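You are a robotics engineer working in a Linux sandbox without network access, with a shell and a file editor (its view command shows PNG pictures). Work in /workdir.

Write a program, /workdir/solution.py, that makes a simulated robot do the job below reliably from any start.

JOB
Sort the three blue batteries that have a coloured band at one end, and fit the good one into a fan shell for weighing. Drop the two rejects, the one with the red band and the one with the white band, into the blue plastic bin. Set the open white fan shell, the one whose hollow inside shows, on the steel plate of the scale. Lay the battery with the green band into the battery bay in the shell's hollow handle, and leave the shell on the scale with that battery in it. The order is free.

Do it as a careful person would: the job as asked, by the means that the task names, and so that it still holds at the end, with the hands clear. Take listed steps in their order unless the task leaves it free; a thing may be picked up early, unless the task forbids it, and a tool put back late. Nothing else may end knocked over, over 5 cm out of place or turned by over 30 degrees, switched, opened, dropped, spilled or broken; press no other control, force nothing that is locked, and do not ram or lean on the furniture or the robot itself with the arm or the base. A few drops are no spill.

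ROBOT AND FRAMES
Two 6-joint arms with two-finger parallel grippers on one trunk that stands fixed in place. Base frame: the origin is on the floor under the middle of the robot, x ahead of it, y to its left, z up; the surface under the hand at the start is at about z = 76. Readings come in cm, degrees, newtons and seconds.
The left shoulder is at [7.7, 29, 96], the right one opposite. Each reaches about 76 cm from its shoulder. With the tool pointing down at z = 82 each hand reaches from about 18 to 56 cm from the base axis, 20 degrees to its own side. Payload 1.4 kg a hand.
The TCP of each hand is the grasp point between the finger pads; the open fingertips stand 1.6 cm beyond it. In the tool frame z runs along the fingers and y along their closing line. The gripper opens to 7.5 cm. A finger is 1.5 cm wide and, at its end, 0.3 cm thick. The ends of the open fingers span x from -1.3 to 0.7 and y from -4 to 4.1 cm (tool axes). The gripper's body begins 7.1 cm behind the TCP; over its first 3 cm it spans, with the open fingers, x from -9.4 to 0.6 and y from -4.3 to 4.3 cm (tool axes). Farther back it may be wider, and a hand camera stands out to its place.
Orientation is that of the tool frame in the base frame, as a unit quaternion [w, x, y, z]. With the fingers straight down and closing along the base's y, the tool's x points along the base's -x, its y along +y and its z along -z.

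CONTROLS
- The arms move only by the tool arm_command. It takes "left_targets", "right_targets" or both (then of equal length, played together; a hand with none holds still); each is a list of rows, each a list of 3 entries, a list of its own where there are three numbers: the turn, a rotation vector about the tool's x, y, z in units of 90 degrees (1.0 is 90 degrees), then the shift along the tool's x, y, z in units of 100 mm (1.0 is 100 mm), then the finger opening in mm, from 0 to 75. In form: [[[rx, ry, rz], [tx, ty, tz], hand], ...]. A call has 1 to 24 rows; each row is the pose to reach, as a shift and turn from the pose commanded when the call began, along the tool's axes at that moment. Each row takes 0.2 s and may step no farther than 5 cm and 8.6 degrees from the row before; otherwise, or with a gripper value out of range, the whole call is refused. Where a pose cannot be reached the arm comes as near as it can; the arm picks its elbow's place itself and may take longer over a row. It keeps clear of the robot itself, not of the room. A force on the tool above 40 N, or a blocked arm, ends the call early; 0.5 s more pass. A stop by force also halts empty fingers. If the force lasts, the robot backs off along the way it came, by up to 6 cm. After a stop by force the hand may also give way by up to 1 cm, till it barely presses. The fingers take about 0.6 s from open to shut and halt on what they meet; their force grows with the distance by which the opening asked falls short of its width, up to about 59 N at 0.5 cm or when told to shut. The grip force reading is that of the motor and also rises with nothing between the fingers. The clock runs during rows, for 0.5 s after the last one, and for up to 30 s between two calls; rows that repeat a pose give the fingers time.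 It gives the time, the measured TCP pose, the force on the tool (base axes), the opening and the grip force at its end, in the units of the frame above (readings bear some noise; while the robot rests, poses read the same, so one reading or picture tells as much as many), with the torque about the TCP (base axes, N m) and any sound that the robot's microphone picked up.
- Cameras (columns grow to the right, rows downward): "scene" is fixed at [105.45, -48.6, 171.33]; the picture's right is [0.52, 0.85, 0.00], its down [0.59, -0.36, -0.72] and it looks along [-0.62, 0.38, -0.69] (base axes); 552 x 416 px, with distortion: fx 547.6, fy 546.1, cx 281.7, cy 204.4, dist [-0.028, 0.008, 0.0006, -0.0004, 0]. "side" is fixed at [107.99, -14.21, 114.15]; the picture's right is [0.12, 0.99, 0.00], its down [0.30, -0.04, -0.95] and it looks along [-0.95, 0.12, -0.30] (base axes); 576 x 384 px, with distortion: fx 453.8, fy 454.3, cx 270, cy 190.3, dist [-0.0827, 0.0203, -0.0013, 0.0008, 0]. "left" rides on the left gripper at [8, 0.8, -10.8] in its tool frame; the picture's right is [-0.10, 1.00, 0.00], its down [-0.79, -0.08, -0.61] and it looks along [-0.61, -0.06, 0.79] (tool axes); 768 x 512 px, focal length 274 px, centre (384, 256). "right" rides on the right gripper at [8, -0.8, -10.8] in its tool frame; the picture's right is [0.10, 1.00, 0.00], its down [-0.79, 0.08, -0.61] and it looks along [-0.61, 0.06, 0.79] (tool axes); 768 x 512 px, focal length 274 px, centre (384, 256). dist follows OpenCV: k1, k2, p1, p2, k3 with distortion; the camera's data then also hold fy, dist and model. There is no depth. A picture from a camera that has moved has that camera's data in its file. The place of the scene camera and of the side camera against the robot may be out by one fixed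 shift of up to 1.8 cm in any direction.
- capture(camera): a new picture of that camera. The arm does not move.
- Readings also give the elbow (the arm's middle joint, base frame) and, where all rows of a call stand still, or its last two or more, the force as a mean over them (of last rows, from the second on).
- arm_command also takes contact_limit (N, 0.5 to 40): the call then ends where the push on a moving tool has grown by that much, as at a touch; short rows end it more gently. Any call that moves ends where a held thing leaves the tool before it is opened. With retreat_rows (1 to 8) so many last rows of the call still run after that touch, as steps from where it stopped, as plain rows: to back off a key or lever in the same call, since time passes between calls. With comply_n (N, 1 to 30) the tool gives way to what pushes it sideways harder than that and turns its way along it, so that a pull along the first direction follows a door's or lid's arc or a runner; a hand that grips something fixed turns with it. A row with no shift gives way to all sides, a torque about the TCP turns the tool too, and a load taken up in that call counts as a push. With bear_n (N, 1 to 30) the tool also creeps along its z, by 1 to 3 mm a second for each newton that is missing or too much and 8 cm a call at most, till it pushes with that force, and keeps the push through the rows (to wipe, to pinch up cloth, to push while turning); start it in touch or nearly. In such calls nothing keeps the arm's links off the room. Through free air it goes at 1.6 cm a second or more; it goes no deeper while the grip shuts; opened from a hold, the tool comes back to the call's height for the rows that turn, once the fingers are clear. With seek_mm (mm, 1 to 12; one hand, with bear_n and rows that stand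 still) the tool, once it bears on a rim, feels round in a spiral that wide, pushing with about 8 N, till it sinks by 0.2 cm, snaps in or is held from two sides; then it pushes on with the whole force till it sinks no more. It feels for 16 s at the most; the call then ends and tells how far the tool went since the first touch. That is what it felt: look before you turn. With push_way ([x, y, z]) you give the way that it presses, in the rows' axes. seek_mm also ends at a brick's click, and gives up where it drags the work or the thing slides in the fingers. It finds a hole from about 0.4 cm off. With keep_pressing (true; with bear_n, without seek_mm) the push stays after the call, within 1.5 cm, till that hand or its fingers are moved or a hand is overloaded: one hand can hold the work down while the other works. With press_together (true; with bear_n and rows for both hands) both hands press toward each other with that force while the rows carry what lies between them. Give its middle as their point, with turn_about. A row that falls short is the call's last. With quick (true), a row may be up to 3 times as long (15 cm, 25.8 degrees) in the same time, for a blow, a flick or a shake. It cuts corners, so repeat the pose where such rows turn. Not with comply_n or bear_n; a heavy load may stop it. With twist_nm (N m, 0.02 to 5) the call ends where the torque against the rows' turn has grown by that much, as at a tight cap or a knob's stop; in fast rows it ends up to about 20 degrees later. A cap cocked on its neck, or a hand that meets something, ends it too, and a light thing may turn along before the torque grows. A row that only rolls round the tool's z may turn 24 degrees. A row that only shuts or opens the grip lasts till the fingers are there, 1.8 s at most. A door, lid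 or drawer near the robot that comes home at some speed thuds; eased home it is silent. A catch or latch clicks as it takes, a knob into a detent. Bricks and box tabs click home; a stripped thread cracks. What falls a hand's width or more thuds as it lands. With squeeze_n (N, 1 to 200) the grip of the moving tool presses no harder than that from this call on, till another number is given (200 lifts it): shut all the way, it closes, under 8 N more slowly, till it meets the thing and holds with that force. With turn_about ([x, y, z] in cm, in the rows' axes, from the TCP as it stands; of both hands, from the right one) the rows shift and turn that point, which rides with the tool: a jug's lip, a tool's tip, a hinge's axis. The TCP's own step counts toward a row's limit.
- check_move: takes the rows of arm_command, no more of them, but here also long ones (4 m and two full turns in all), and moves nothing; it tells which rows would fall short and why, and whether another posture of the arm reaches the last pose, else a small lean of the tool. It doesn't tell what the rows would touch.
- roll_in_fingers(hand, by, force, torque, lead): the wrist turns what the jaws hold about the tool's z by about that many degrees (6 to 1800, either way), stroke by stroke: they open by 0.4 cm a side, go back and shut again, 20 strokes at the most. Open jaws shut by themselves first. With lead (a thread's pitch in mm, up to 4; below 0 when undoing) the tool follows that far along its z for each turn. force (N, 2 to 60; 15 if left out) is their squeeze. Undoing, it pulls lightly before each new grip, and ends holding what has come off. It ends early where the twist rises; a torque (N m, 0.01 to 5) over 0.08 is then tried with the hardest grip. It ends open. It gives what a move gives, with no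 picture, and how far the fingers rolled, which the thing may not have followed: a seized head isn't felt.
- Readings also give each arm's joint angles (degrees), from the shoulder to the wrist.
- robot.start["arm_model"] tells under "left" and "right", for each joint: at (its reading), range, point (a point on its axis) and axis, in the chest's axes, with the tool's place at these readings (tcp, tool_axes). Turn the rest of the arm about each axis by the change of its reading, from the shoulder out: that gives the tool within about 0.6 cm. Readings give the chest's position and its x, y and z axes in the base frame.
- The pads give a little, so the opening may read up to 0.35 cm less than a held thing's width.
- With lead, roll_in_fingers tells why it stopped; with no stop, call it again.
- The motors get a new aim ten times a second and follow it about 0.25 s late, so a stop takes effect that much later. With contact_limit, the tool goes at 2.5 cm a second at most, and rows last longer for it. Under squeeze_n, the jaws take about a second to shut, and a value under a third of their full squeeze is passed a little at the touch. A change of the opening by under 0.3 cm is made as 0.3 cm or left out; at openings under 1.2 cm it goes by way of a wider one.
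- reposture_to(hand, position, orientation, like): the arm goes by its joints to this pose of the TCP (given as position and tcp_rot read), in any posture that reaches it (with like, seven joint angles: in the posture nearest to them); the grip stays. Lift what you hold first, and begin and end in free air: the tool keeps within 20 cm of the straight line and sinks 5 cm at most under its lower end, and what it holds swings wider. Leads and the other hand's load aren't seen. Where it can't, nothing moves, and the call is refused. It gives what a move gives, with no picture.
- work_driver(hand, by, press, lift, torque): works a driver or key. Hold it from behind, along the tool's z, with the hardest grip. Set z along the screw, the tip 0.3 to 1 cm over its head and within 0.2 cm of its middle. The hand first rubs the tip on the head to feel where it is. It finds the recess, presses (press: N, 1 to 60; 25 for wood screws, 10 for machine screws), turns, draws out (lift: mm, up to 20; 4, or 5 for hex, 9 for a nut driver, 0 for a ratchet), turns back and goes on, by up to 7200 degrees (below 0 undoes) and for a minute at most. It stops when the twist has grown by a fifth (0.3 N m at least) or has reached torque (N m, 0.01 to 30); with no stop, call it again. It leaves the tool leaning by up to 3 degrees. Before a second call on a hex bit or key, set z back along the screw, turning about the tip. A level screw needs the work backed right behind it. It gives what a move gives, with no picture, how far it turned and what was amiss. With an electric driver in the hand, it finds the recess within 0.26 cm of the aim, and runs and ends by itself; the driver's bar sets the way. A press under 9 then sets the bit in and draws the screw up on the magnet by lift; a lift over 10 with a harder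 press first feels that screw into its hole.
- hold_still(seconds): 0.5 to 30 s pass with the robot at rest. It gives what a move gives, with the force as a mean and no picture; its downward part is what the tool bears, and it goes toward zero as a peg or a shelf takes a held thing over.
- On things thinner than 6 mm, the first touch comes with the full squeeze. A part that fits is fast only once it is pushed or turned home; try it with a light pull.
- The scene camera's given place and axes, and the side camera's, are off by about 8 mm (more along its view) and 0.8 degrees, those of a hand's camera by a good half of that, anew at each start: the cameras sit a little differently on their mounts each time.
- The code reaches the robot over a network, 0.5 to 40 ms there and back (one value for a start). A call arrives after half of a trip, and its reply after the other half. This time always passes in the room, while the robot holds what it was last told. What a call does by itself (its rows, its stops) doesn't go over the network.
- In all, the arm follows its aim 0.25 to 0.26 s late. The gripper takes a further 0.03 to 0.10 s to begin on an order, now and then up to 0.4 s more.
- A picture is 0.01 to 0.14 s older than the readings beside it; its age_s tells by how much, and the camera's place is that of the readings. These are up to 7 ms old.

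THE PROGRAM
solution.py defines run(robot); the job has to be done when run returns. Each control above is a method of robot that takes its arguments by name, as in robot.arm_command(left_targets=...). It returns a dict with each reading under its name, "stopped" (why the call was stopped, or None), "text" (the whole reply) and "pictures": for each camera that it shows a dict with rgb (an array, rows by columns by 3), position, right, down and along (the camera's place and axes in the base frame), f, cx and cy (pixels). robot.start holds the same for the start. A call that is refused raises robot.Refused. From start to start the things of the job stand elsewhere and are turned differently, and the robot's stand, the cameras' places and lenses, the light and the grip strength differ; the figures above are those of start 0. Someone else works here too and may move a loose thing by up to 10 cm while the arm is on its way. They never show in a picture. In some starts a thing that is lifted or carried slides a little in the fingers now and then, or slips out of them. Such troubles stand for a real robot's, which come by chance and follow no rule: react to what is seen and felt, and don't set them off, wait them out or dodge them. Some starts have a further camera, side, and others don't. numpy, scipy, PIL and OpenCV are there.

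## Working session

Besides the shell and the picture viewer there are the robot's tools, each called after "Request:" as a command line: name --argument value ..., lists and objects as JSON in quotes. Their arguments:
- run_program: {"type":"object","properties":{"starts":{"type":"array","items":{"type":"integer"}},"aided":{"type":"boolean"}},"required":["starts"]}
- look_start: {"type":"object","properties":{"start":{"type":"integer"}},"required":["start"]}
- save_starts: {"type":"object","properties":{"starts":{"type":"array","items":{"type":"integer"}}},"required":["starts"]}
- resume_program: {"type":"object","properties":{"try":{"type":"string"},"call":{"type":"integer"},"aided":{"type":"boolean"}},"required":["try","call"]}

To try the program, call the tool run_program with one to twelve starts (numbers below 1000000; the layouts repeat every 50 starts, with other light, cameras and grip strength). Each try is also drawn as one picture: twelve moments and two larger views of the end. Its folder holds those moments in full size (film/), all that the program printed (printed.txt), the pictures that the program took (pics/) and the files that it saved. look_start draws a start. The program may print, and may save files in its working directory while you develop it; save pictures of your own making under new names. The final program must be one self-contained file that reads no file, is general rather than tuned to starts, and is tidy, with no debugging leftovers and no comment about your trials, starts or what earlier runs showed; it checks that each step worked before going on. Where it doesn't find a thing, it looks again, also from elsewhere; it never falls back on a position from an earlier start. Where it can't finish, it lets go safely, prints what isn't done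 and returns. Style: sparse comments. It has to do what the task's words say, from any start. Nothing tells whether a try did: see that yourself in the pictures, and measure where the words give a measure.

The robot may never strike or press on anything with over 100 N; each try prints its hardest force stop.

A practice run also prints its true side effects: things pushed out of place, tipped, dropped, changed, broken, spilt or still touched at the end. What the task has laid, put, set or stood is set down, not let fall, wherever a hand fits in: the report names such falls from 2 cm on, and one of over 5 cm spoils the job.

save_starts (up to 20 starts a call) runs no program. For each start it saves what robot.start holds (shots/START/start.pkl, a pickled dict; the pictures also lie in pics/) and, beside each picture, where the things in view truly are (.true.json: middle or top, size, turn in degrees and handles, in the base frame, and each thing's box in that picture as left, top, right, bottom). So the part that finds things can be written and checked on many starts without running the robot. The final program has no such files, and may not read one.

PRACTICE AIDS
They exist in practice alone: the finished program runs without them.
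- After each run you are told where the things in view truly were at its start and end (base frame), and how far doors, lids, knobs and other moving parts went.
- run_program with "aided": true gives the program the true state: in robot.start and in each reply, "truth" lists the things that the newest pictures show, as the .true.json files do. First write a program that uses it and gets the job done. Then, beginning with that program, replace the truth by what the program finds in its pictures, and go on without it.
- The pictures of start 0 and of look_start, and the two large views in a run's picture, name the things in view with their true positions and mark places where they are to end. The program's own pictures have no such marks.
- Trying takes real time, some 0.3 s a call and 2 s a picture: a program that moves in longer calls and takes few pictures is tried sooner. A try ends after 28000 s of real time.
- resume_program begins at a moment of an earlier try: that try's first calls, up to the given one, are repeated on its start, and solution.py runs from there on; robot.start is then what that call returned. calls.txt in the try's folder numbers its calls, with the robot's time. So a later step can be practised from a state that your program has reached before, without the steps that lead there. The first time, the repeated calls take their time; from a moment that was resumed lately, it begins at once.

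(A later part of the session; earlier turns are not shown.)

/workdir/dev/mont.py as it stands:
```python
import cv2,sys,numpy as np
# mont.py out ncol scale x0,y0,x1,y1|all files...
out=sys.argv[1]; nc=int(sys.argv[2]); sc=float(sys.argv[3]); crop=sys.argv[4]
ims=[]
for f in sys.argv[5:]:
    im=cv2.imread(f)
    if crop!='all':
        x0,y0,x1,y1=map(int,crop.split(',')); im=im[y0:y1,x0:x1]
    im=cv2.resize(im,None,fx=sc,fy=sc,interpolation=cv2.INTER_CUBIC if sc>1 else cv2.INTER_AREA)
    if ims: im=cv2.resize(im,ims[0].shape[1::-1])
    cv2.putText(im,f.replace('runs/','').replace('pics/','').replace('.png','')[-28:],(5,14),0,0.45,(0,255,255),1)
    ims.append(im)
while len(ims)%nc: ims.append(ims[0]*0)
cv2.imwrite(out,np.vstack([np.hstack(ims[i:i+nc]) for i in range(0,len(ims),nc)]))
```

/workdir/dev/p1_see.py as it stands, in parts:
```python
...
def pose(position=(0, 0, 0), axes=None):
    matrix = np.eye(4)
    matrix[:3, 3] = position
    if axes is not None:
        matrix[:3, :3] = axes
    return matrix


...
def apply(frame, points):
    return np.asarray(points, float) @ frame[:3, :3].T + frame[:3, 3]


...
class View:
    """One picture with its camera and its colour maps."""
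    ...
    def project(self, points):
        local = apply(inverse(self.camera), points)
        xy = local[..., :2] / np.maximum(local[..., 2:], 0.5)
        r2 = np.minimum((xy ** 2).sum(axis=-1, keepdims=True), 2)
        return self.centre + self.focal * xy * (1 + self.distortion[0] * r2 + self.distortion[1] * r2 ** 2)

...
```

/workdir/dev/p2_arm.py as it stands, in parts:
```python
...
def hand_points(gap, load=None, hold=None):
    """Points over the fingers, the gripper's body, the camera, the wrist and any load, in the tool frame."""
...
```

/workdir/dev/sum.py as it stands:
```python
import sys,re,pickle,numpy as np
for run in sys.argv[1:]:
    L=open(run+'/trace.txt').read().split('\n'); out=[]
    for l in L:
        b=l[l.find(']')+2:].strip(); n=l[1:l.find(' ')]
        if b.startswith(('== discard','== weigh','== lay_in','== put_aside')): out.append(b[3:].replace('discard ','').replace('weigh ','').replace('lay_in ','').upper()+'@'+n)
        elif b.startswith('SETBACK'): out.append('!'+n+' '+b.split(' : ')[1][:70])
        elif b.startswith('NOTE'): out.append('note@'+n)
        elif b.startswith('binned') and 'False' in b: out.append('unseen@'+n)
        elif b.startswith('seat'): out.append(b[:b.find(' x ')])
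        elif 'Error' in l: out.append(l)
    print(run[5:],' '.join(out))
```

Request:
run_program --starts '[25,30,36,37,7,15,20,23]' --aided true

```text
start 25: the program ran to its end; ended at 153 s after 117 calls; force stops 0; side effects: none; picture: runs/015_start25/film.png
truly, at the start (base frame, cm): red-ringed battery middle [32.2, 5.0, 76.9], turned -61.0 degrees; parts bin middle [45.7, 29.4, 79.3], turned -78.0 degrees; white-ringed battery middle [23.3, 8.8, 76.9], turned 169.0 degrees; fan shell middle [51.3, 6.3, 77.3], turned -104.0 degrees; bench scale pan top [37.8, -17.0, 77.8], turned -90.0 degrees; green-ringed battery middle [33.4, -2.8, 76.9], turned -28.0 degrees; battery bay top [52.0, 6.8, 76.2], turned -104.0 degrees; bench scale middle [36.0, -17.0, 76.9], turned -90.0 degrees; bench scale tare button middle [27.4, -22.5, 77.9], slid to -0.0 (shut 0.0, open 0.2); battery lead middle [38.9, -5.4, 76.2]; battery lead middle [44.0, -7.1, 76.2]; fan wheel middle [50.1, -0.6, 77.2], turned to 0.0 degrees (shut 0.0, open 360.0); battery lead middle [11.8, 10.2, 71.7]
truly, at the end (base frame, cm): red-ringed battery middle [46.1, 30.8, 77.3], turned -10.0 degrees; parts bin middle [45.7, 29.4, 79.3], turned -78.0 degrees; white-ringed battery middle [43.9, 27.7, 77.3], turned 177.0 degrees; fan shell middle [38.1, -17.0, 79.1], turned -81.0 degrees; bench scale pan top [37.8, -17.0, 77.8], turned -90.0 degrees; green-ringed battery middle [38.2, -15.6, 79.1], turned 99.0 degrees; battery bay top [38.5, -16.2, 78.0], turned -81.0 degrees; battery lead middle [36.5, 33.6, 82.6]; coiled-lead battery middle [36.1, -44.0, 77.3], turned 0.0 degrees; coiled-lead battery middle [34.6, -46.1, 77.3], turned 180.0 degrees; coiled-lead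 battery middle [33.7, -48.1, 77.3], turned 0.0 degrees; small carton middle [33.5, -50.5, 79.8], turned -88.0 degrees; coiled-lead battery middle [35.8, -50.2, 77.3], turned 180.0 degrees; coiled-lead battery middle [34.9, -52.2, 77.3], turned 0.0 degrees; coiled-lead battery middle [33.4, -54.3, 77.3], turned 180.0 degrees; bench scale tare button middle [27.4, -22.5, 77.9], slid to -0.0 (shut 0.0, open 0.2)
truly, parts that move: bench scale tare button slides from 0 (shut) to 2 (open) mm: -0 at the start, -0 to -0 on the way, -0 at the end; fan wheel turns from 0 (shut) to 360 (open) degrees: 0 at the start, 0 to 0.1 on the way, -0 at the end

start 30: the program ran to its end; ended at 239 s after 187 calls; force stops 0; side effects: none; picture: runs/015_start30/film.png
truly, at the start (base frame, cm): red-ringed battery middle [33.6, 6.9, 76.9], turned 65.0 degrees; parts bin middle [49.3, 19.7, 79.3], turned -25.0 degrees; white-ringed battery middle [25.4, -1.0, 76.9], turned 115.0 degrees; fan shell middle [50.4, -4.2, 77.3], turned 173.0 degrees; bench scale pan top [37.8, -22.0, 77.8], turned -90.0 degrees; green-ringed battery middle [36.8, -8.1, 76.9], turned -64.0 degrees; battery bay top [51.0, -4.8, 76.2], turned 173.0 degrees; bench scale middle [36.0, -22.0, 76.9], turned -90.0 degrees; bench scale tare button middle [27.4, -27.5, 77.9], slid to -0.0 (shut 0.0, open 0.2); battery lead middle [18.9, 10.2, 75.4]; battery lead middle [43.0, -17.8, 76.2]; white-ringed battery plug middle [17.6, 7.5, 73.1], turned -48.0 degrees; fan wheel middle [43.4, -3.9, 77.2], turned to 0.0 degrees (shut 0.0, open 360.0); battery lead middle [38.1, 18.4, 76.2]; coiled-lead battery middle [34.6, -51.1, 77.3], turned 180.0 degrees
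truly, at the end (base frame, cm): red-ringed battery middle [50.1, 19.1, 77.3], turned 69.0 degrees; parts bin middle [49.4, 19.5, 79.3], turned -26.0 degrees; white-ringed battery middle [47.3, 18.4, 77.3], turned 66.0 degrees; fan shell middle [37.3, -20.6, 79.1], turned -71.0 degrees; bench scale pan top [37.0, -20.5, 77.8], turned -81.0 degrees; green-ringed battery middle [37.3, -19.5, 78.9], turned 110.0 degrees; battery bay top [37.6, -19.8, 78.0], turned -71.0 degrees; bench scale tare button middle [27.6, -27.6, 77.9], slid to -0.0 (shut 0.0, open 0.2); coiled-lead battery middle [36.1, -49.0, 77.3], turned 0.0 degrees; coiled-lead battery middle [34.6, -51.1, 77.3], turned 180.0 degrees; coiled-lead battery middle [33.7, -53.1, 77.3], turned 0.0 degrees; fan wheel middle [40.0, -27.0, 79.0], turned to 0.1 degrees (shut 0.0, open 360.0); small carton middle [33.5, -55.5, 79.8], turned -88.0 degrees; coiled-lead battery middle [35.8, -55.2, 77.3], turned 180.0 degrees; coiled-lead battery middle [34.9, -57.2, 77.3], turned 0.0 degrees; battery lead middle [48.7, 26.6, 82.3]
truly, parts that move: bench scale tare button slides from 0 (shut) to 2 (open) mm: -0 at the start, -0 to -0 on the way, -0 at the end; fan wheel turns from 0 (shut) to 360 (open) degrees: 0 at the start, -0.1 to 0.1 on the way, 0.1 at the end
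setback: the red-banded battery hangs at the very tips of the fingers
setback: the red-banded battery hangs at the very tips of the fingers
the lead is caught under the scale

start 36: the program ran to its end; ended at 243 s after 174 calls; force stops 0; side effects: none; picture: runs/015_start36/film.png
truly, at the start (base frame, cm): red-ringed battery middle [37.2, 21.7, 76.9], turned 163.0 degrees; parts bin middle [51.5, 14.4, 79.3], turned 178.0 degrees; white-ringed battery middle [26.0, -4.6, 76.9], turned 158.0 degrees; fan shell middle [47.5, -6.6, 77.3], turned -115.0 degrees; bench scale pan top [37.8, -27.0, 77.8], turned -90.0 degrees; green-ringed battery middle [35.6, -6.3, 76.9], turned -87.0 degrees; battery bay top [48.3, -6.1, 76.2], turned -115.0 degrees; battery lead middle [37.4, -17.6, 76.2]; bench scale middle [36.0, -27.0, 76.9], turned -90.0 degrees; fan wheel middle [45.1, -13.1, 77.2], turned to 0.0 degrees (shut 0.0, open 360.0); battery lead middle [25.2, 24.5, 76.2]; bench scale tare button middle [27.4, -32.5, 77.9], slid to -0.0 (shut 0.0, open 0.2); battery lead middle [14.4, -0.8, 72.8]
truly, at the end (base frame, cm): red-ringed battery middle [48.7, 12.4, 77.3], turned 88.0 degrees; parts bin middle [51.5, 14.4, 79.3], turned 178.0 degrees; white-ringed battery middle [52.5, 14.1, 77.3], turned -72.0 degrees; fan shell middle [38.0, -27.1, 79.1], turned -80.0 degrees; bench scale pan top [37.8, -27.0, 77.8], turned -90.0 degrees; green-ringed battery middle [38.2, -26.0, 78.9], turned 103.0 degrees; battery bay top [38.4, -26.3, 78.0], turned -80.0 degrees; bench scale tare button middle [27.4, -32.5, 77.9], slid to -0.0 (shut 0.0, open 0.2); fan wheel middle [39.7, -33.9, 79.0], turned to -0.2 degrees (shut 0.0, open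 360.0); bench scale middle [36.0, -27.0, 76.9], turned -90.0 degrees; coiled-lead battery middle [36.1, -54.0, 77.3], turned 0.0 degrees; coiled-lead battery middle [34.6, -56.1, 77.3], turned 180.0 degrees; coiled-lead battery middle [33.7, -58.1, 77.3], turned 0.0 degrees; small carton middle [33.5, -60.5, 79.8], turned -88.0 degrees; coiled-lead battery middle [35.8, -60.2, 77.3], turned 180.0 degrees; coiled-lead battery middle [34.9, -62.2, 77.3], turned 0.0 degrees
truly, parts that move: fan wheel turns from 0 (shut) to 360 (open) degrees: 0 at the start, -0.2 to 0 on the way, -0.2 at the end; bench scale tare button slides from 0 (shut) to 2 (open) mm: -0 at the start, -0 to -0 on the way, -0 at the end
setback: a lead lies across the red-banded battery
setback: the white-banded battery does not go down into the bin

start 37: the program ran to its end; ended at 230 s after 151 calls; force stops 0; side effects: none; picture: runs/015_start37/film.png
truly, at the start (base frame, cm): red-ringed battery middle [32.8, 9.0, 76.9], turned 132.0 degrees; parts bin middle [43.8, 24.5, 79.3], turned -150.0 degrees; white-ringed battery middle [23.6, -0.9, 76.9], turned 113.0 degrees; fan shell middle [49.6, -0.4, 77.3], turned 148.0 degrees; bench scale pan top [37.8, -27.0, 77.8], turned -90.0 degrees; green-ringed battery middle [25.8, -14.1, 76.9], turned -39.0 degrees; battery bay top [49.9, -1.2, 76.2], turned 148.0 degrees; battery lead middle [24.0, 17.7, 76.2]; battery lead middle [17.6, 10.4, 74.6]; battery lead middle [35.4, -20.3, 76.2]; fan wheel middle [43.4, 2.9, 77.2], turned to 0.0 degrees (shut 0.0, open 360.0); bench scale middle [36.0, -27.0, 76.9], turned -90.0 degrees; bench scale tare button middle [27.4, -32.5, 77.9], slid to -0.0 (shut 0.0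, open 0.2)
truly, at the end (base frame, cm): red-ringed battery middle [42.1, 25.2, 77.3], turned 80.0 degrees; parts bin middle [43.8, 24.5, 79.3], turned -150.0 degrees; white-ringed battery middle [44.3, 25.1, 77.3], turned 80.0 degrees; fan shell middle [39.3, -27.0, 79.1], turned -98.0 degrees; bench scale pan top [37.8, -27.0, 77.8], turned -90.0 degrees; green-ringed battery middle [40.0, -25.8, 78.9], turned 87.0 degrees; battery bay top [39.9, -26.3, 78.0], turned -98.0 degrees; battery lead middle [43.0, 34.2, 82.1]; bench scale tare button middle [27.4, -32.5, 77.9], slid to -0.0 (shut 0.0, open 0.2); battery lead middle [44.5, 34.1, 82.8]; fan wheel middle [38.9, -33.9, 79.0], turned to -0.3 degrees (shut 0.0, open 360.0); bench scale middle [36.0, -27.0, 76.9], turned -90.0 degrees; coiled-lead battery middle [36.1, -54.0, 77.3], turned 0.0 degrees; coiled-lead battery middle [34.6, -56.1, 77.3], turned 180.0 degrees; coiled-lead battery middle [33.7, -58.1, 77.3], turned 0.0 degrees; battery lead middle [34.5, -18.9, 79.0]
truly, parts that move: fan wheel turns from 0 (shut) to 360 (open) degrees: 0 at the start, -0.3 to 0 on the way, -0.3 at the end; bench scale tare button slides from 0 (shut) to 2 (open) mm: -0 at the start, -0 to -0 on the way, -0 at the end
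setback: a lead lies across the red-banded battery
setback: a lead lies across the red-banded battery
setback: a lead lies across the red-banded battery

start 7: the program ran to its end; ended at 210 s after 137 calls; force stops 0; side effects: none; picture: runs/015_start7/film.png
truly, at the start (base frame, cm): red-ringed battery middle [31.8, 4.9, 76.9], turned -83.0 degrees; parts bin middle [38.4, 22.7, 79.3], turned -12.0 degrees; white-ringed battery middle [22.2, 3.8, 76.9], turned -140.0 degrees; fan shell middle [50.1, -3.4, 77.3], turned 173.0 degrees; bench scale pan top [37.8, -27.0, 77.8], turned -90.0 degrees; green-ringed battery middle [45.4, -13.1, 76.9], turned -175.0 degrees; battery bay top [50.7, -4.0, 76.2], turned 173.0 degrees; battery lead middle [34.2, -15.4, 76.2]; battery lead middle [34.0, -7.3, 76.2]; bench scale middle [36.0, -27.0, 76.9], turned -90.0 degrees; bench scale tare button middle [27.4, -32.5, 77.9], slid to -0.0 (shut 0.0, open 0.2); fan wheel middle [43.2, -3.1, 77.2], turned to 0.0 degrees (shut 0.0, open 360.0); white-ringed battery plug middle [17.5, -5.7, 70.2], turned 42.0 degrees; battery lead middle [14.0, -4.3, 71.5]
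truly, at the end (base frame, cm): red-ringed battery middle [38.6, 22.1, 77.3], turned 60.0 degrees; parts bin middle [38.3, 22.7, 79.3], turned -12.0 degrees; white-ringed battery middle [34.9, 24.1, 77.3], turned -88.0 degrees; fan shell middle [37.7, -27.2, 79.1], turned 97.0 degrees; bench scale pan top [37.8, -27.0, 77.8], turned -90.0 degrees; green-ringed battery middle [37.5, -27.9, 78.9], turned -83.0 degrees; battery bay top [37.2, -27.9, 78.0], turned 97.0 degrees; battery lead middle [38.0, -38.9, 79.0]; bench scale tare button middle [27.4, -32.5, 77.9], slid to -0.0 (shut 0.0, open 0.2); battery lead middle [43.7, 28.5, 82.4]; bench scale middle [36.0, -27.0, 76.9], turned -90.0 degrees; coiled-lead battery middle [36.1, -54.0, 77.3], turned 0.0 degrees; coiled-lead battery middle [34.6, -56.1, 77.3], turned 180.0 degrees; fan wheel middle [36.2, -20.4, 79.0], turned to 0.0 degrees (shut 0.0, open 360.0); coiled-lead battery middle [33.7, -58.1, 77.3], turned 0.0 degrees; small carton middle [33.5, -60.5, 79.8], turned -88.0 degrees
truly, parts that move: bench scale tare button slides from 0 (shut) to 2 (open) mm: -0 at the start, -0 to -0 on the way, -0 at the end; fan wheel turns from 0 (shut) to 360 (open) degrees: 0 at the start, -0.2 to 0 on the way, 0 at the end
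setback: the white-banded battery hangs at the very tips of the fingers

start 15: the program ran to its end; ended at 215 s after 127 calls; force stops 0; side effects: none; picture: runs/015_start15/film.png
truly, at the start (base frame, cm): red-ringed battery middle [39.7, 15.3, 76.9], turned 45.0 degrees; parts bin middle [44.6, 32.0, 79.3], turned -158.0 degrees; white-ringed battery middle [22.2, 15.7, 76.9], turned 132.0 degrees; fan shell middle [53.5, -2.4, 77.3], turned 80.0 degrees; bench scale pan top [37.8, -22.0, 77.8], turned -90.0 degrees; green-ringed battery middle [39.7, 4.8, 76.9], turned -150.0 degrees; battery bay top [52.8, -2.9, 76.2], turned 80.0 degrees; battery lead middle [30.5, -2.0, 76.2]; battery lead middle [45.9, 21.6, 80.2]; bench scale middle [36.0, -22.0, 76.9], turned -90.0 degrees; bench scale tare button middle [27.4, -27.5, 77.9], slid to -0.0 (shut 0.0, open 0.2); battery lead middle [13.8, 23.7, 71.7]; fan wheel middle [54.2, 4.6, 77.2], turned to 0.0 degrees (shut 0.0, open 360.0)
truly, at the end (base frame, cm): red-ringed battery middle [42.6, 30.9, 77.3], turned -92.0 degrees; parts bin middle [44.6, 32.0, 79.3], turned -158.0 degrees; white-ringed battery middle [46.1, 30.4, 77.3], turned -99.0 degrees; fan shell middle [37.9, -21.9, 79.1], turned 101.0 degrees; bench scale pan top [37.8, -22.0, 77.8], turned -90.0 degrees; green-ringed battery middle [37.4, -22.5, 79.0], turned -84.0 degrees; battery bay top [37.5, -22.7, 78.0], turned 101.0 degrees; bench scale tare button middle [27.4, -27.5, 77.9], slid to -0.0 (shut 0.0, open 0.2); battery lead middle [40.2, 23.8, 83.3]; coiled-lead battery middle [36.1, -49.0, 77.3], turned 0.0 degrees; coiled-lead battery middle [34.6, -51.1, 77.3], turned 180.0 degrees; coiled-lead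 battery middle [33.7, -53.1, 77.3], turned 0.0 degrees; small carton middle [33.5, -55.5, 79.8], turned -88.0 degrees; battery lead middle [30.0, -21.3, 78.4]; coiled-lead battery middle [35.8, -55.2, 77.3], turned 180.0 degrees; battery lead middle [44.6, 26.1, 79.8]
truly, parts that move: bench scale tare button slides from 0 (shut) to 2 (open) mm: -0 at the start, -0 to -0 on the way, -0 at the end; fan wheel turns from 0 (shut) to 360 (open) degrees: 0 at the start, 0 to 0.2 on the way, 0.2 at the end

start 20: the program ran to its end; ended at 277 s after 151 calls; force stops 0; side effects: none; picture: runs/015_start20/film.png
truly, at the start (base frame, cm): red-ringed battery middle [33.8, 19.4, 76.9], turned 72.0 degrees; parts bin middle [46.7, 30.5, 79.3], turned -179.0 degrees; white-ringed battery middle [28.5, 3.7, 76.9], turned -146.0 degrees; fan shell middle [50.1, 7.9, 77.3], turned -12.0 degrees; bench scale pan top [37.8, -22.0, 77.8], turned -90.0 degrees; green-ringed battery middle [49.2, -6.4, 76.9], turned -10.0 degrees; battery bay top [49.6, 8.6, 76.2], turned -12.0 degrees; white-ringed battery plug middle [21.5, -5.2, 76.2], turned 54.0 degrees; battery lead middle [18.6, -4.5, 75.9]; battery lead middle [37.0, 31.4, 76.2]; bench scale middle [36.0, -22.0, 76.9], turned -90.0 degrees; bench scale tare button middle [27.4, -27.5, 77.9], slid to -0.0 (shut 0.0, open 0.2); fan wheel middle [57.1, 7.0, 77.2], turned to 0.0 degrees (shut 0.0, open 360.0); battery lead middle [60.6, -7.2, 76.2]
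truly, at the end (base frame, cm): red-ringed battery middle [47.4, 28.5, 77.3], turned -48.0 degrees; parts bin middle [46.7, 30.5, 79.3], turned -179.0 degrees; white-ringed battery middle [44.2, 28.6, 78.4], turned 52.0 degrees; fan shell middle [38.1, -22.0, 79.1], turned -80.0 degrees; bench scale pan top [37.8, -22.0, 77.8], turned -90.0 degrees; green-ringed battery middle [38.3, -21.1, 78.9], turned 101.0 degrees; battery bay top [38.5, -21.2, 78.0], turned -80.0 degrees; coiled-lead battery middle [36.1, -49.0, 77.3], turned 0.0 degrees; bench scale tare button middle [27.4, -27.5, 77.9], slid to -0.0 (shut 0.0, open 0.2); coiled-lead battery middle [34.6, -51.1, 77.3], turned 180.0 degrees; fan wheel middle [39.9, -28.7, 79.0], turned to 1.5 degrees (shut 0.0, open 360.0); coiled-lead battery middle [33.7, -53.1, 77.3], turned 0.0 degrees; small carton middle [33.5, -55.5, 79.8], turned -88.0 degrees; coiled-lead battery middle [35.8, -55.2, 77.3], turned 180.0 degrees; coiled-lead battery middle [34.9, -57.2, 77.3], turned 0.0 degrees; bench scale middle [36.0, -22.0, 76.9], turned -90.0 degrees
truly, parts that move: bench scale tare button slides from 0 (shut) to 2 (open) mm: -0 at the start, -0 to -0 on the way, -0 at the end; fan wheel turns from 0 (shut) to 360 (open) degrees: 0 at the start, 0 to 1.6 on the way, 1.5 at the end
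setback: the right arm stopped: stopped in row 11 (right hand): the held thing left the tool; the commanded pose is now the measured one

start 23: the program ran to its end; ended at 163 s after 112 calls; force stops 0; side effects: none; picture: runs/015_start23/film.png
truly, at the start (base frame, cm): red-ringed battery middle [45.0, -0.2, 76.9], turned -158.0 degrees; parts bin middle [45.6, 28.2, 79.3], turned 2.0 degrees; white-ringed battery middle [35.6, -13.0, 76.9], turned -51.0 degrees; fan shell middle [55.4, -4.9, 77.3], turned 79.0 degrees; bench scale pan top [42.8, -27.0, 77.8], turned -90.0 degrees; green-ringed battery middle [30.1, -4.2, 76.9], turned -115.0 degrees; battery bay top [54.7, -5.4, 76.2], turned 79.0 degrees; battery lead middle [26.5, -15.1, 76.2]; battery lead middle [33.8, -5.3, 77.1]; bench scale tare button middle [32.4, -32.5, 77.9], slid to -0.0 (shut 0.0, open 0.2); bench scale middle [41.0, -27.0, 76.9], turned -90.0 degrees; battery lead middle [46.7, -18.0, 76.4]; fan wheel middle [56.2, 2.1, 77.2], turned to -0.0 degrees (shut 0.0, open 360.0)
truly, at the end (base frame, cm): red-ringed battery middle [47.0, 27.9, 77.3], turned 76.0 degrees; parts bin middle [45.6, 28.2, 79.3], turned 2.0 degrees; white-ringed battery middle [43.5, 25.8, 77.3], turned -88.0 degrees; fan shell middle [43.2, -26.9, 79.1], turned 100.0 degrees; bench scale pan top [42.8, -27.0, 77.8], turned -90.0 degrees; green-ringed battery middle [42.8, -27.6, 79.0], turned -84.0 degrees; battery bay top [42.7, -27.7, 78.0], turned 100.0 degrees; bench scale tare button middle [32.4, -32.5, 77.9], slid to -0.0 (shut 0.0, open 0.2); battery lead middle [34.8, -31.1, 78.5]; battery lead middle [49.4, 37.3, 82.6]; bench scale middle [41.0, -27.0, 76.9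], turned -90.0 degrees; coiled-lead battery middle [39.6, -56.1, 77.3], turned 180.0 degrees; fan wheel middle [41.5, -20.2, 79.0], turned to 0.1 degrees (shut 0.0, open 360.0); coiled-lead battery middle [38.7, -58.1, 77.3], turned 0.0 degrees; small carton middle [38.5, -60.5, 79.8], turned -88.0 degrees; coiled-lead battery middle [40.8, -60.2, 77.3], turned 180.0 degrees
truly, parts that move: bench scale tare button slides from 0 (shut) to 2 (open) mm: -0 at the start, -0 to -0 on the way, -0 at the end; fan wheel turns from 0 (shut) to 360 (open) degrees: -0 at the start, -0 to 0.1 on the way, 0.1 at the end
```

```bash
cd /workdir; python3 dev/sum.py runs/015_start*; cat dev/tr.py; python3 dev/tr.py runs/015_start30 0 60 | cut -c1-220
```

```text
015_start15 RED@0 WHITE@31 SHELL@69 GREEN@94 seat [-0.24, 0.02, 0.24]
015_start20 RED@0 WHITE@33 SHELL@65 !81 the right arm stopped: stopped in row 11 (right hand): the held thing  SHELL@85 GREEN@115 seat [0.14, 0.21, 0.07] unseen@151 unseen@151 unseen@151 unseen@151
015_start23 RED@0 note@27 WHITE@31 SHELL@61 GREEN@82 seat [-0.18, 0.07, 0.19] unseen@112 unseen@112
015_start25 RED@0 WHITE@29 SHELL@54 GREEN@83 seat [0.64, 0.31, 0.17]
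015_start30 RED@0 !21 the red-banded battery hangs at the very tips of the fingers PUT_ASIDE@22 RED@31 !51 the red-banded battery hangs at the very tips of the fingers PUT_ASIDE@52 RED@62 WHITE@93 SHELL@123 GREEN@144 seat [0.21, 0.23, -0.04]
015_start36 RED@0 !3 a lead lies across the red-banded battery WHITE@4 !31 the white-banded battery does not go down into the bin PUT_ASIDE@33 WHITE@41 RED@77 SHELL@107 GREEN@134 seat [0.28, 0.14, 0.02]
015_start37 RED@0 !3 a lead lies across the red-banded battery WHITE@4 RED@35 !37 a lead lies across the red-banded battery SHELL@38 GREEN@64 seat [0.46, -0.01, 0.09] RED@109 !112 a lead lies across the red-banded battery RED@113 unseen@151 unseen@151
015_start7 RED@0 WHITE@29 !42 the white-banded battery hangs at the very tips of the fingers PUT_ASIDE@43 WHITE@53 SHELL@81 GREEN@106 seat [-0.19, 0.28, -0.14]
import sys,re
# tr.py RUN first last [pattern]
for l in open(f'runs/{sys.argv[1]}/trace.txt'):
    m=re.match(r'\[(\d+) ',l)
    if m and int(sys.argv[2])<=int(m[1])<=int(sys.argv[3]) and not re.search(r'travel.*\(29.00',l) and (len(sys.argv)<5 or re.search(sys.argv[4],l)): print(re.sub(r' +',' ',l.rstrip())[:190])Traceback (most recent call last):
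  File "/workdir/dev/tr.py", line 3, in <module>
    for l in open(f'runs/{sys.argv[1]}/trace.txt'):
             ~~~~^^^^^^^^^^^^^^^^^^^^^^^^^^^^^^^^^
FileNotFoundError: [Errno 2] No such file or directory: 'runs/runs/015_start30/trace.txt'
```

```bash
cd /workdir; python3 dev/tr.py 015_start30 0 22; echo ...;  python3 dev/tr.py 015_start30 36 51; echo ...; python3 dev/tr.py 015_start30 64 84
```

```text
[0 0s] survey [('scale', '(35.54 -21.85 75.93 y-3.5)'), ('bin', '(49.12 18.39 76.83 y65.5)'), ('red', '(33.31 6.60 76.96 y65.8)'), ('white', '(25.22 -0.70 76.89 y115.4)'), ('shell', '(51.05 
[0 0s] == discard red
[0 0s] grasp red left (0.00 0.04 0.85 y180.0) lean -0 side -3 at (33.31 6.60 76.96 y65.8)
[2 12s] travel left (32.84 6.81 86.80 y-114.2) lean -0 side -3 off [0.2, -0.0, 0.6]
[3 12s] sight red (33.33 6.82 77.22 y61.3) sh 1.00 su 1.00 tilt [-1.7, 0.9] tool-in [-0.2, 0.27, 10.16] TRUE [33.6, 6.9, 76.9] y65.0 t0
[3 12s] grasp red left (0.08 0.05 0.89 y179.7) lean -5 side -3 at (33.33 6.82 77.22 y61.3)
[4 16s] move (33.36 7.30 81.08 y-119.0) err [0.06, -0.07, -0.28] trail [-0.22, 0.11, -0.3] F [0.1, -0.9, 1.2]
[5 16s] sight red (33.28 6.76 77.30 y61.0) sh 1.00 su 1.00 tilt [-3.6, 2.0] tool-in [0.47, 0.11, 3.5] TRUE [33.6, 6.9, 76.9] y65.0 t0
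[7 18s] move (33.29 6.89 78.39 y-119.2) err [0.09, -0.15, 0.26] trail [-0.41, 0.43, -0.85] F [-3.1, -0.1, 5.4]
[8 18s] sight red (33.27 6.73 77.19 y61.0) sh 1.00 su 1.00 tilt [-3.2, 1.8] tool-in [0.06, -0.09, 1.46] TRUE [33.6, 6.9, 76.9] y65.0 t0
[10 20s] move (33.27 6.82 78.08 y-119.2) err [0.13, -0.07, 0.48] trail [-0.67, 0.58, -1.68] F [-4.5, 1.3, 10.6]
[11 20s] sight red (33.27 6.72 77.14 y61.1) sh 1.00 su 1.00 tilt [-3.3, 1.8] tool-in [0.09, -0.1, 1.42] TRUE [33.6, 6.9, 76.9] y65.0 t0
[13 22s] move (33.27 6.81 78.02 y-119.2) err [0.15, -0.08, 0.52] trail [-0.97, 0.71, -1.72] F [-3.1, 0.3, 9.4]
[14 22s] sight red (33.25 6.72 77.11 y61.1) sh 1.00 su 1.00 tilt [-3.3, 1.8] tool-in [0.09, -0.14, 1.43] TRUE [33.6, 6.9, 76.9] y65.0 t0
[16 24s] move (33.25 6.81 78.00 y-119.1) err [0.17, -0.07, 0.54] trail [-1.17, 0.86, -1.74] F [-3.6, 0.7, 11.1]
[17 24s] sight red (33.27 6.75 77.08 y61.2) sh 1.00 su 1.00 tilt [-3.2, 1.8] tool-in [0.07, -0.13, 1.46] TRUE [33.6, 6.9, 76.9] y65.0 t0
[18 26s] grip 0 gap 1.75
[20 29s] move (33.74 6.58 82.01 y-119.1) err [0.13, 0.31, -0.01] trail [0.28, -0.64, 0.73] F [0.8, -0.8, -3.2]
[21 29s] hold red [-0.0, 0.01, 1.38] x-axis [-1.0, 0.01, -0.07] z [0.07, 0.0, -1.0] gap 1.75 fit [0.57, 0.96] TRUE [34.3, 7.1, 80.3] y67.0 t20
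[21 29s] SETBACK in discard : the red-banded battery hangs at the very tips of the fingers
[21 29s] == recover
[22 30s] == put_aside
...
[37 53s] move (33.61 7.19 78.42 y-118.0) err [0.22, -0.08, 0.38] trail [-0.59, 0.14, -1.08] F [-1.5, -0.3, 7.0]
[38 53s] sight red (33.53 6.92 77.24 y62.3) sh 1.00 su 1.00 tilt [-3.5, 1.8] tool-in [0.3, -0.18, 1.56] TRUE [33.8, 7.1, 76.9] y66.0 t4
[40 55s] move (33.57 6.99 78.12 y-117.8) err [0.25, -0.12, 0.61] trail [-1.13, 0.24, -1.81] F [-0.1, 0.2, 12.3]
[41 55s] sight red (33.41 6.88 77.14 y61.9) sh 1.00 su 1.00 tilt [-3.3, 1.7] tool-in [0.18, -0.36, 1.59] TRUE [33.8, 7.1, 76.9] y66.0 t4
[43 57s] move (33.45 6.95 78.02 y-118.1) err [0.3, -0.01, 0.7] trail [-1.3, 0.32, -1.9] F [-2.8, 2.0, 11.8]
[44 57s] sight red (33.37 6.83 77.13 y61.7) sh 1.00 su 1.00 tilt [-3.2, 1.7] tool-in [0.28, -0.28, 1.59] TRUE [33.8, 7.1, 76.9] y66.0 t4
[46 59s] move (33.41 6.90 78.01 y-118.3) err [0.33, 0.1, 0.65] trail [-1.33, 0.19, -1.85] F [-5.1, 2.8, 11.2]
[47 59s] sight red (33.37 6.85 77.14 y61.8) sh 1.00 su 1.00 tilt [-3.3, 1.8] tool-in [0.3, -0.26, 1.52] TRUE [33.8, 7.1, 76.9] y66.0 t4
[48 61s] grip 0 gap 1.7
[50 63s] move (34.26 6.64 82.09 y-119.3) err [0.23, 0.02, 0.23] trail [0.11, -0.36, 0.5] F [1.4, -1.2, -1.9]
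[51 63s] hold red [0.22, 0.04, 1.47] x-axis [-1.0, -0.0, -0.06] z [0.06, -0.0, -1.0] gap 1.7 fit [0.57, 1.0] TRUE [34.7, 6.6, 80.5] y65.0 t35
[51 63s] SETBACK in discard : the red-banded battery hangs at the very tips of the fingers
[51 63s] == recover
...
[64 84s] sight red (35.52 2.53 77.26 y-119.4) sh 1.00 su 1.00 tilt [1.8, -1.0] tool-in [1.57, 0.53, 10.06] TRUE [35.3, 3.2, 76.9] y-115.0 t68
[64 84s] grasp red left (0.66 -0.05 0.91 y-179.5) lean -10 side 3 at (35.52 2.53 77.26 y-119.4)
[65 89s] move (34.71 1.51 81.10 y61.1) err [-0.03, 0.02, 0.01] trail [-0.14, -0.01, -0.26] F [-0.2, -0.5, -0.2]
[66 89s] sight red (35.52 2.53 77.15 y-119.1) sh 1.00 su 1.00 tilt [2.5, -1.4] tool-in [1.28, -0.25, 3.96] TRUE [35.3, 3.2, 76.9] y-115.0 t68
[68 91s] move (35.12 1.94 78.25 y61.4) err [-0.11, -0.08, 0.02] trail [0.12, 0.3, -0.52] F [-0.4, -0.1, 1.7]
[69 91s] sight red (35.78 2.76 77.03 y-119.0) sh 1.00 su 1.00 tilt [2.5, -1.4] tool-in [1.16, -0.23, 1.24] TRUE [35.3, 3.2, 76.9] y-115.0 t68
[71 93s] move (35.42 2.20 77.94 y61.5) err [-0.09, 0.1, -0.07] trail [0.3, 0.12, -0.37] F [-2.2, 2.6, 2.3]
[72 93s] sight red (35.76 2.81 77.08 y-119.2) sh 1.00 su 1.00 tilt [2.7, -1.5] tool-in [0.65, -0.12, 0.79] TRUE [35.3, 3.2, 76.9] y-115.0 t68
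[73 95s] grip 0 gap 1.75
[75 97s] move (35.55 2.25 81.31 y61.0) err [0.02, 0.03, -0.05] trail [0.4, -0.31, 0.8] F [0.1, -0.4, -2.3]
[76 97s] hold red [0.48, 0.12, 0.89] x-axis [-0.99, 0.01, -0.15] z [0.15, 0.0, -0.99] gap 1.75 fit [0.59, 1.0] TRUE [35.6, 3.1, 80.3] y-116.0 t60
[76 97s] == bring bin
[78 103s] travel left (49.33 18.42 89.35 y-130.3) lean 19 side 0 off [-0.5, -0.0, -1.0]
[79 103s] sight bin (48.83 18.98 76.57 y60.9) sh 0.68 su 0.89 tilt [0.0, 0.6] tool-in [-0.51, -0.27, 11.75] TRUE [49.4, 19.5, 79.3] y-26.0 t0
[80 104s] move (49.04 19.00 87.52 y-134.8) err [0.24, 0.09, 0.42] trail [0.26, -0.07, 0.61] F [4.6, -1.9, 0.2]
```

```bash
cd /workdir; cat dev/pic.py; python3 dev/mont.py /tmp/a.png 2 1 all $(python3 dev/pic.py 015_start30 3 17 21 47)
```

```text
import pickle,sys,glob
# pic.py run n... -> files of the pictures taken by those calls
log,_=pickle.load(open(f'runs/{sys.argv[1]}/log.pkl','rb')); k={}; F={}
for n,(nm,kw,o) in enumerate(log):
    for c in o['pictures']:
        F[n]=sorted(glob.glob(f'runs/{sys.argv[1]}/pics/*_{c}.png'))[k.get(c,0)]; k[c]=k.get(c,0)+1
print(*[F[min(m for m in F if m>=int(a))] for a in sys.argv[2:]])
```

View /tmp/a.png

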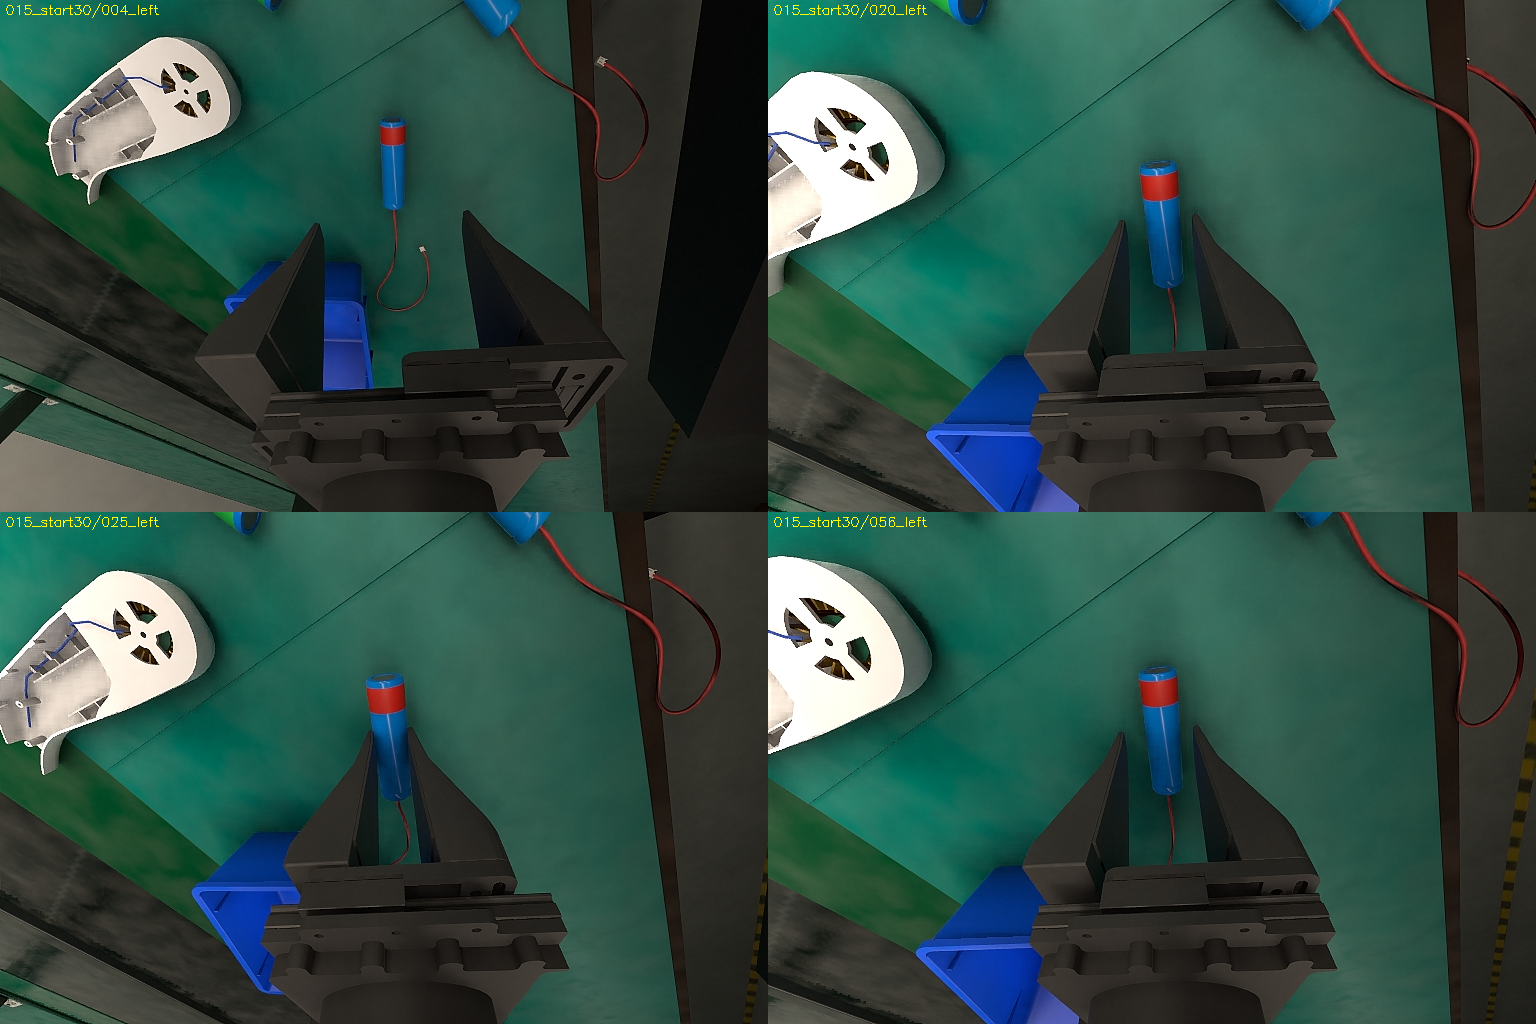

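```bash
cd /workdir; ls runs/015_start30/film; cp solution.py /tmp/sol_keep.py; cat > solution.py <<'E'
def run(robot):
    for c in ('scene','side','right'):
        try: robot.capture(camera=c)
        except Exception as e: print(e)
    print(robot.start['text'])
E
```

```text
00_0s.png
01_21s.png
02_46s.png
03_62s.png
04_81s.png
05_108s.png
06_138s.png
07_175s.png
08_208s.png
09_212s.png
10_217s.png
11_239s.png
```

Request:
resume_program --try "015_start30" --call 16

```text
start 30: the program ran to its end; ended at 24 s after 3 calls; force stops 0; side effects: blue bin is still touched; picture: runs/016_start30/film.png
truly, at the start (base frame, cm): red-ringed battery middle [33.6, 6.9, 76.9], turned 65.0 degrees; parts bin middle [49.3, 19.7, 79.3], turned -25.0 degrees; white-ringed battery middle [25.4, -1.0, 76.9], turned 115.0 degrees; fan shell middle [50.4, -4.2, 77.3], turned 173.0 degrees; bench scale pan top [37.8, -22.0, 77.8], turned -90.0 degrees; green-ringed battery middle [36.8, -8.1, 76.9], turned -64.0 degrees; battery bay top [51.0, -4.8, 76.2], turned 173.0 degrees; bench scale middle [36.0, -22.0, 76.9], turned -90.0 degrees; bench scale tare button middle [27.4, -27.5, 77.9], slid to -0.0 (shut 0.0, open 0.2); battery lead middle [18.9, 10.2, 75.4]; battery lead middle [43.0, -17.8, 76.2]; white-ringed battery plug middle [17.6, 7.5, 73.1], turned -48.0 degrees; fan wheel middle [43.4, -3.9, 77.2], turned to 0.0 degrees (shut 0.0, open 360.0); battery lead middle [38.1, 18.4, 76.2]; coiled-lead battery middle [34.6, -51.1, 77.3], turned 180.0 degrees
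truly, at the end (base frame, cm): red-ringed battery middle [33.6, 6.9, 76.9], turned 65.0 degrees; parts bin middle [49.3, 19.7, 79.3], turned -24.0 degrees; white-ringed battery middle [25.4, -1.0, 76.9], turned 115.0 degrees; fan shell middle [50.4, -4.2, 77.3], turned 173.0 degrees; bench scale pan top [37.8, -22.0, 77.8], turned -90.0 degrees; green-ringed battery middle [36.8, -8.1, 76.9], turned -64.0 degrees; battery bay top [51.0, -4.8, 76.2], turned 173.0 degrees; battery lead middle [38.1, 18.4, 76.2]; fan wheel middle [43.4, -3.9, 77.2], turned to 0.0 degrees (shut 0.0, open 360.0); battery lead middle [18.9, 10.2, 75.4]; white-ringed battery plug middle [17.6, 7.5, 73.1], turned -48.0 degrees; bench scale tare button middle [27.4, -27.5, 77.9], slid to -0.0 (shut 0.0, open 0.2); coiled-lead battery middle [36.1, -49.0, 77.3], turned 0.0 degrees; coiled-lead battery middle [34.6, -51.1, 77.3], turned 180.0 degrees; battery lead middle [43.0, -17.8, 76.2]; coiled-lead battery middle [33.7, -53.1, 77.3], turned 0.0 degrees
truly, parts that move: bench scale tare button slides from 0 (shut) to 2 (open) mm: -0 at the start, -0 to -0 on the way, -0 at the end; fan wheel turns from 0 (shut) to 360 (open) degrees: 0 at the start, 0 to 0 on the way, 0 at the end
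t: 24.1
left_position: [33.43, 6.72, 78.57]
left_tcp_rot: [-0.051, -0.507, 0.858, -0.062]
left_force: [-4.1, 1.4, 9.7]
left_wrist_torque: [0.7, -0.71, 0.09]
left_finger_gap: 3.5
left_finger_force: 0.2
left_joint angles: [29.3, 30.4, 0.0, 116.0, 30.3, 81.3, 90.7]
left_elbow: [19.41, 22.51, 118.79]
right_position: [29.04, -40.14, 99.87]
right_tcp_rot: [-0.003, 0.174, 0.985, -0.002]
right_force: [1.9, -0.1, 1.9]
right_wrist_torque: [-0.03, 0.02, 0.0]
right_finger_gap: 7.5
right_finger_force: 0.1
right_joint angles: [-23.0, 5.4, 0.0, 94.7, 80.1, 90.3, -2.9]
right_elbow: [10.09, -31.81, 122.3]
left joints allow a turn about the tool's z of: [220.0, -20.0]
chest position: [-0.03, -0.02, 95.99]
chest axes: [[1.0, 0.0, 0.0002], [0.0, 1.0, 0.0001], [-0.0002, -0.0001, 1.0]]
```

```bash
cd /workdir; cp /tmp/sol_keep.py solution.py; ls runs/016_start30/pics | tail; python3 - <<'E'
from PIL import Image
import glob
a=Image.open(sorted(glob.glob('runs/016_start30/pics/*_scene.png'))[-1]); print(a.size)
fs=sorted(glob.glob('runs/016_start30/pics/*.png'))[-3:]
ims=[Image.open(f) for f in fs]; print(fs,[i.size for i in ims])
W=Image.new('RGB',(1600,1000))
x=0
for f,i in zip(fs,ims):
    if 'right' in f: continue
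    w,h=i.size; c=i.crop((int(w*.35),int(h*.15),int(w*.85),int(h*.85))); c=c.resize((800,int(800*c.size[1]/c.size[0])),Image.LANCZOS); W.paste(c,(x,0)); x+=800
W.save('/tmp/a.png')
E
```

```text
021_scene.json
021_scene.png
022_side.json
022_side.png
023_right.json
023_right.png
(552, 416)
['runs/016_start30/pics/021_scene.png', 'runs/016_start30/pics/022_side.png', 'runs/016_start30/pics/023_right.png'] [(552, 416), (576, 384), (768, 512)]
```

View /tmp/a.png

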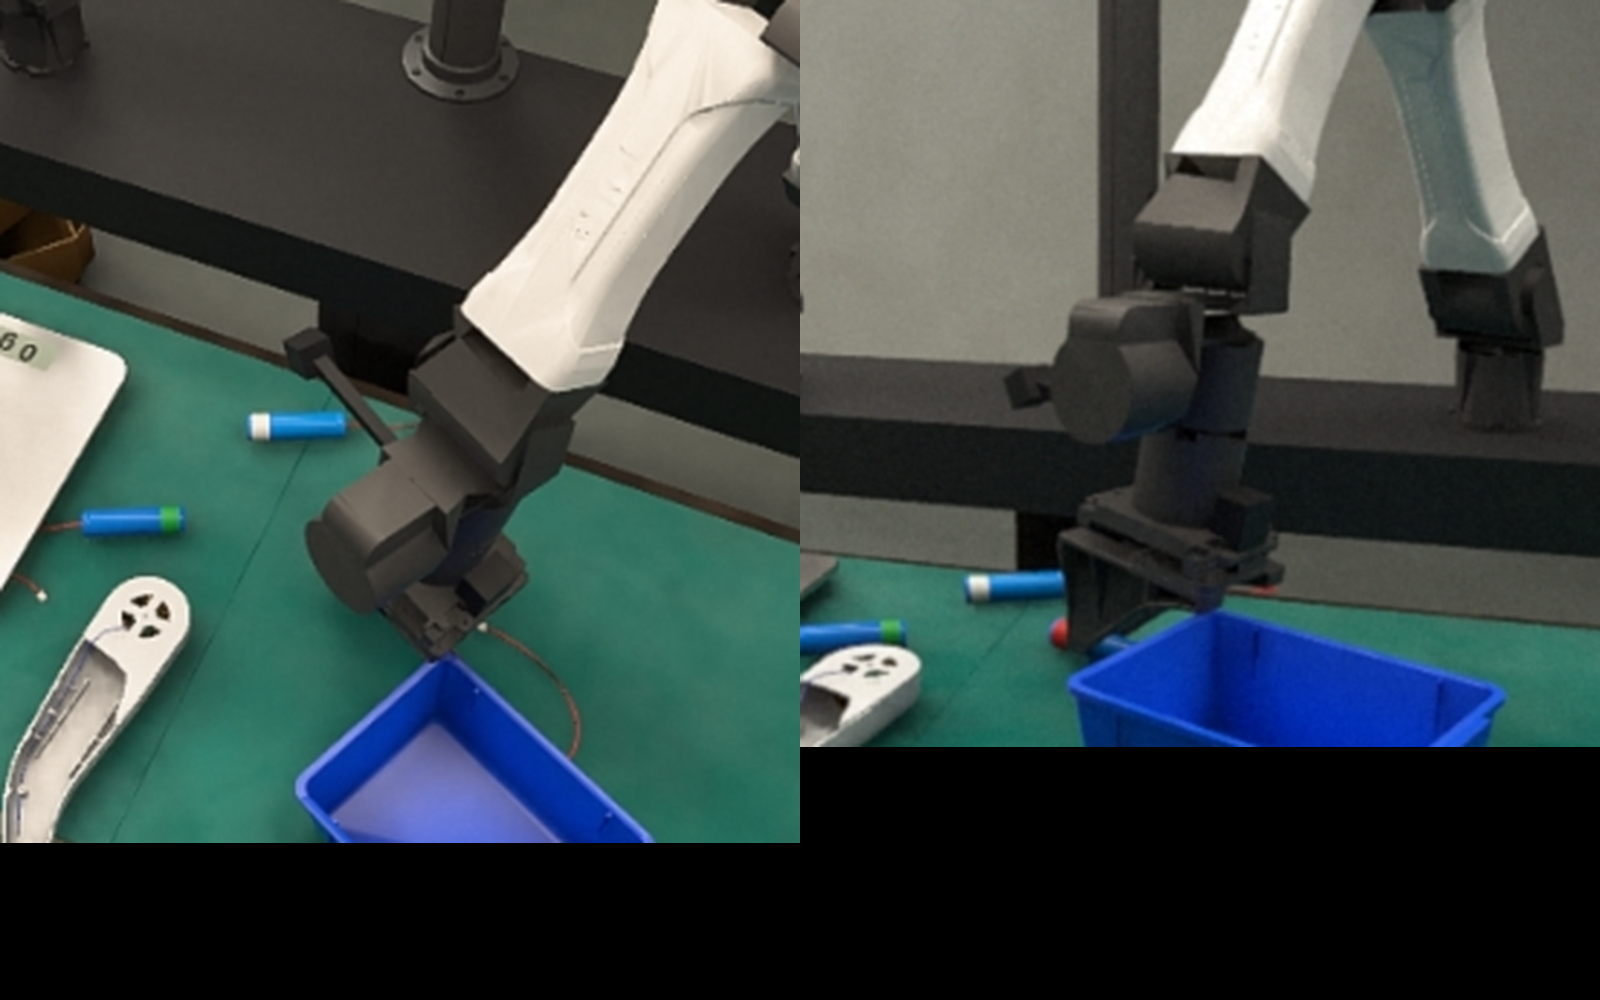

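```bash
cd /workdir; cat > /tmp/z.py <<'E'
import sys,json,pickle; sys.path.insert(0,'dev')
from p3_job import *
from PIL import Image
ims=[]
tool=pose((33.43,6.72,78.57),Rotation.from_quat([-0.507,0.858,-0.062,-0.051]).as_matrix())
for f in ('021_scene','022_side'):
    d=json.load(open(f'runs/016_start30/pics/{f}.json')); d['rgb']=np.array(Image.open(f'runs/016_start30/pics/{f}.png').convert('RGB'))
    d={**d,**d.get('camera',{})} if isinstance(d.get('camera'),dict) else d
    v=View(d); c=v.project(apply(tool,(-4,0,-6))).astype(int); S=7; R=55
    rgb=(255*(d['rgb']/255.)**0.55).astype(np.uint8)
    im=cv2.resize(rgb[c[1]-R:c[1]+R,c[0]-R:c[0]+R],None,fx=S,fy=S,interpolation=cv2.INTER_CUBIC); im2=im.copy()
    for p in (v.project(apply(tool,hand_points(3.5)))-c+R+.5)*S: cv2.circle(im2,tuple(p.astype(int)),2,(255,255,0),-1)
    ims.append(np.vstack([im,im2]))
Image.fromarray(np.hstack(ims)).save('/tmp/a.png')
E
python3 /tmp/z.py
```

```text
(no output)
```

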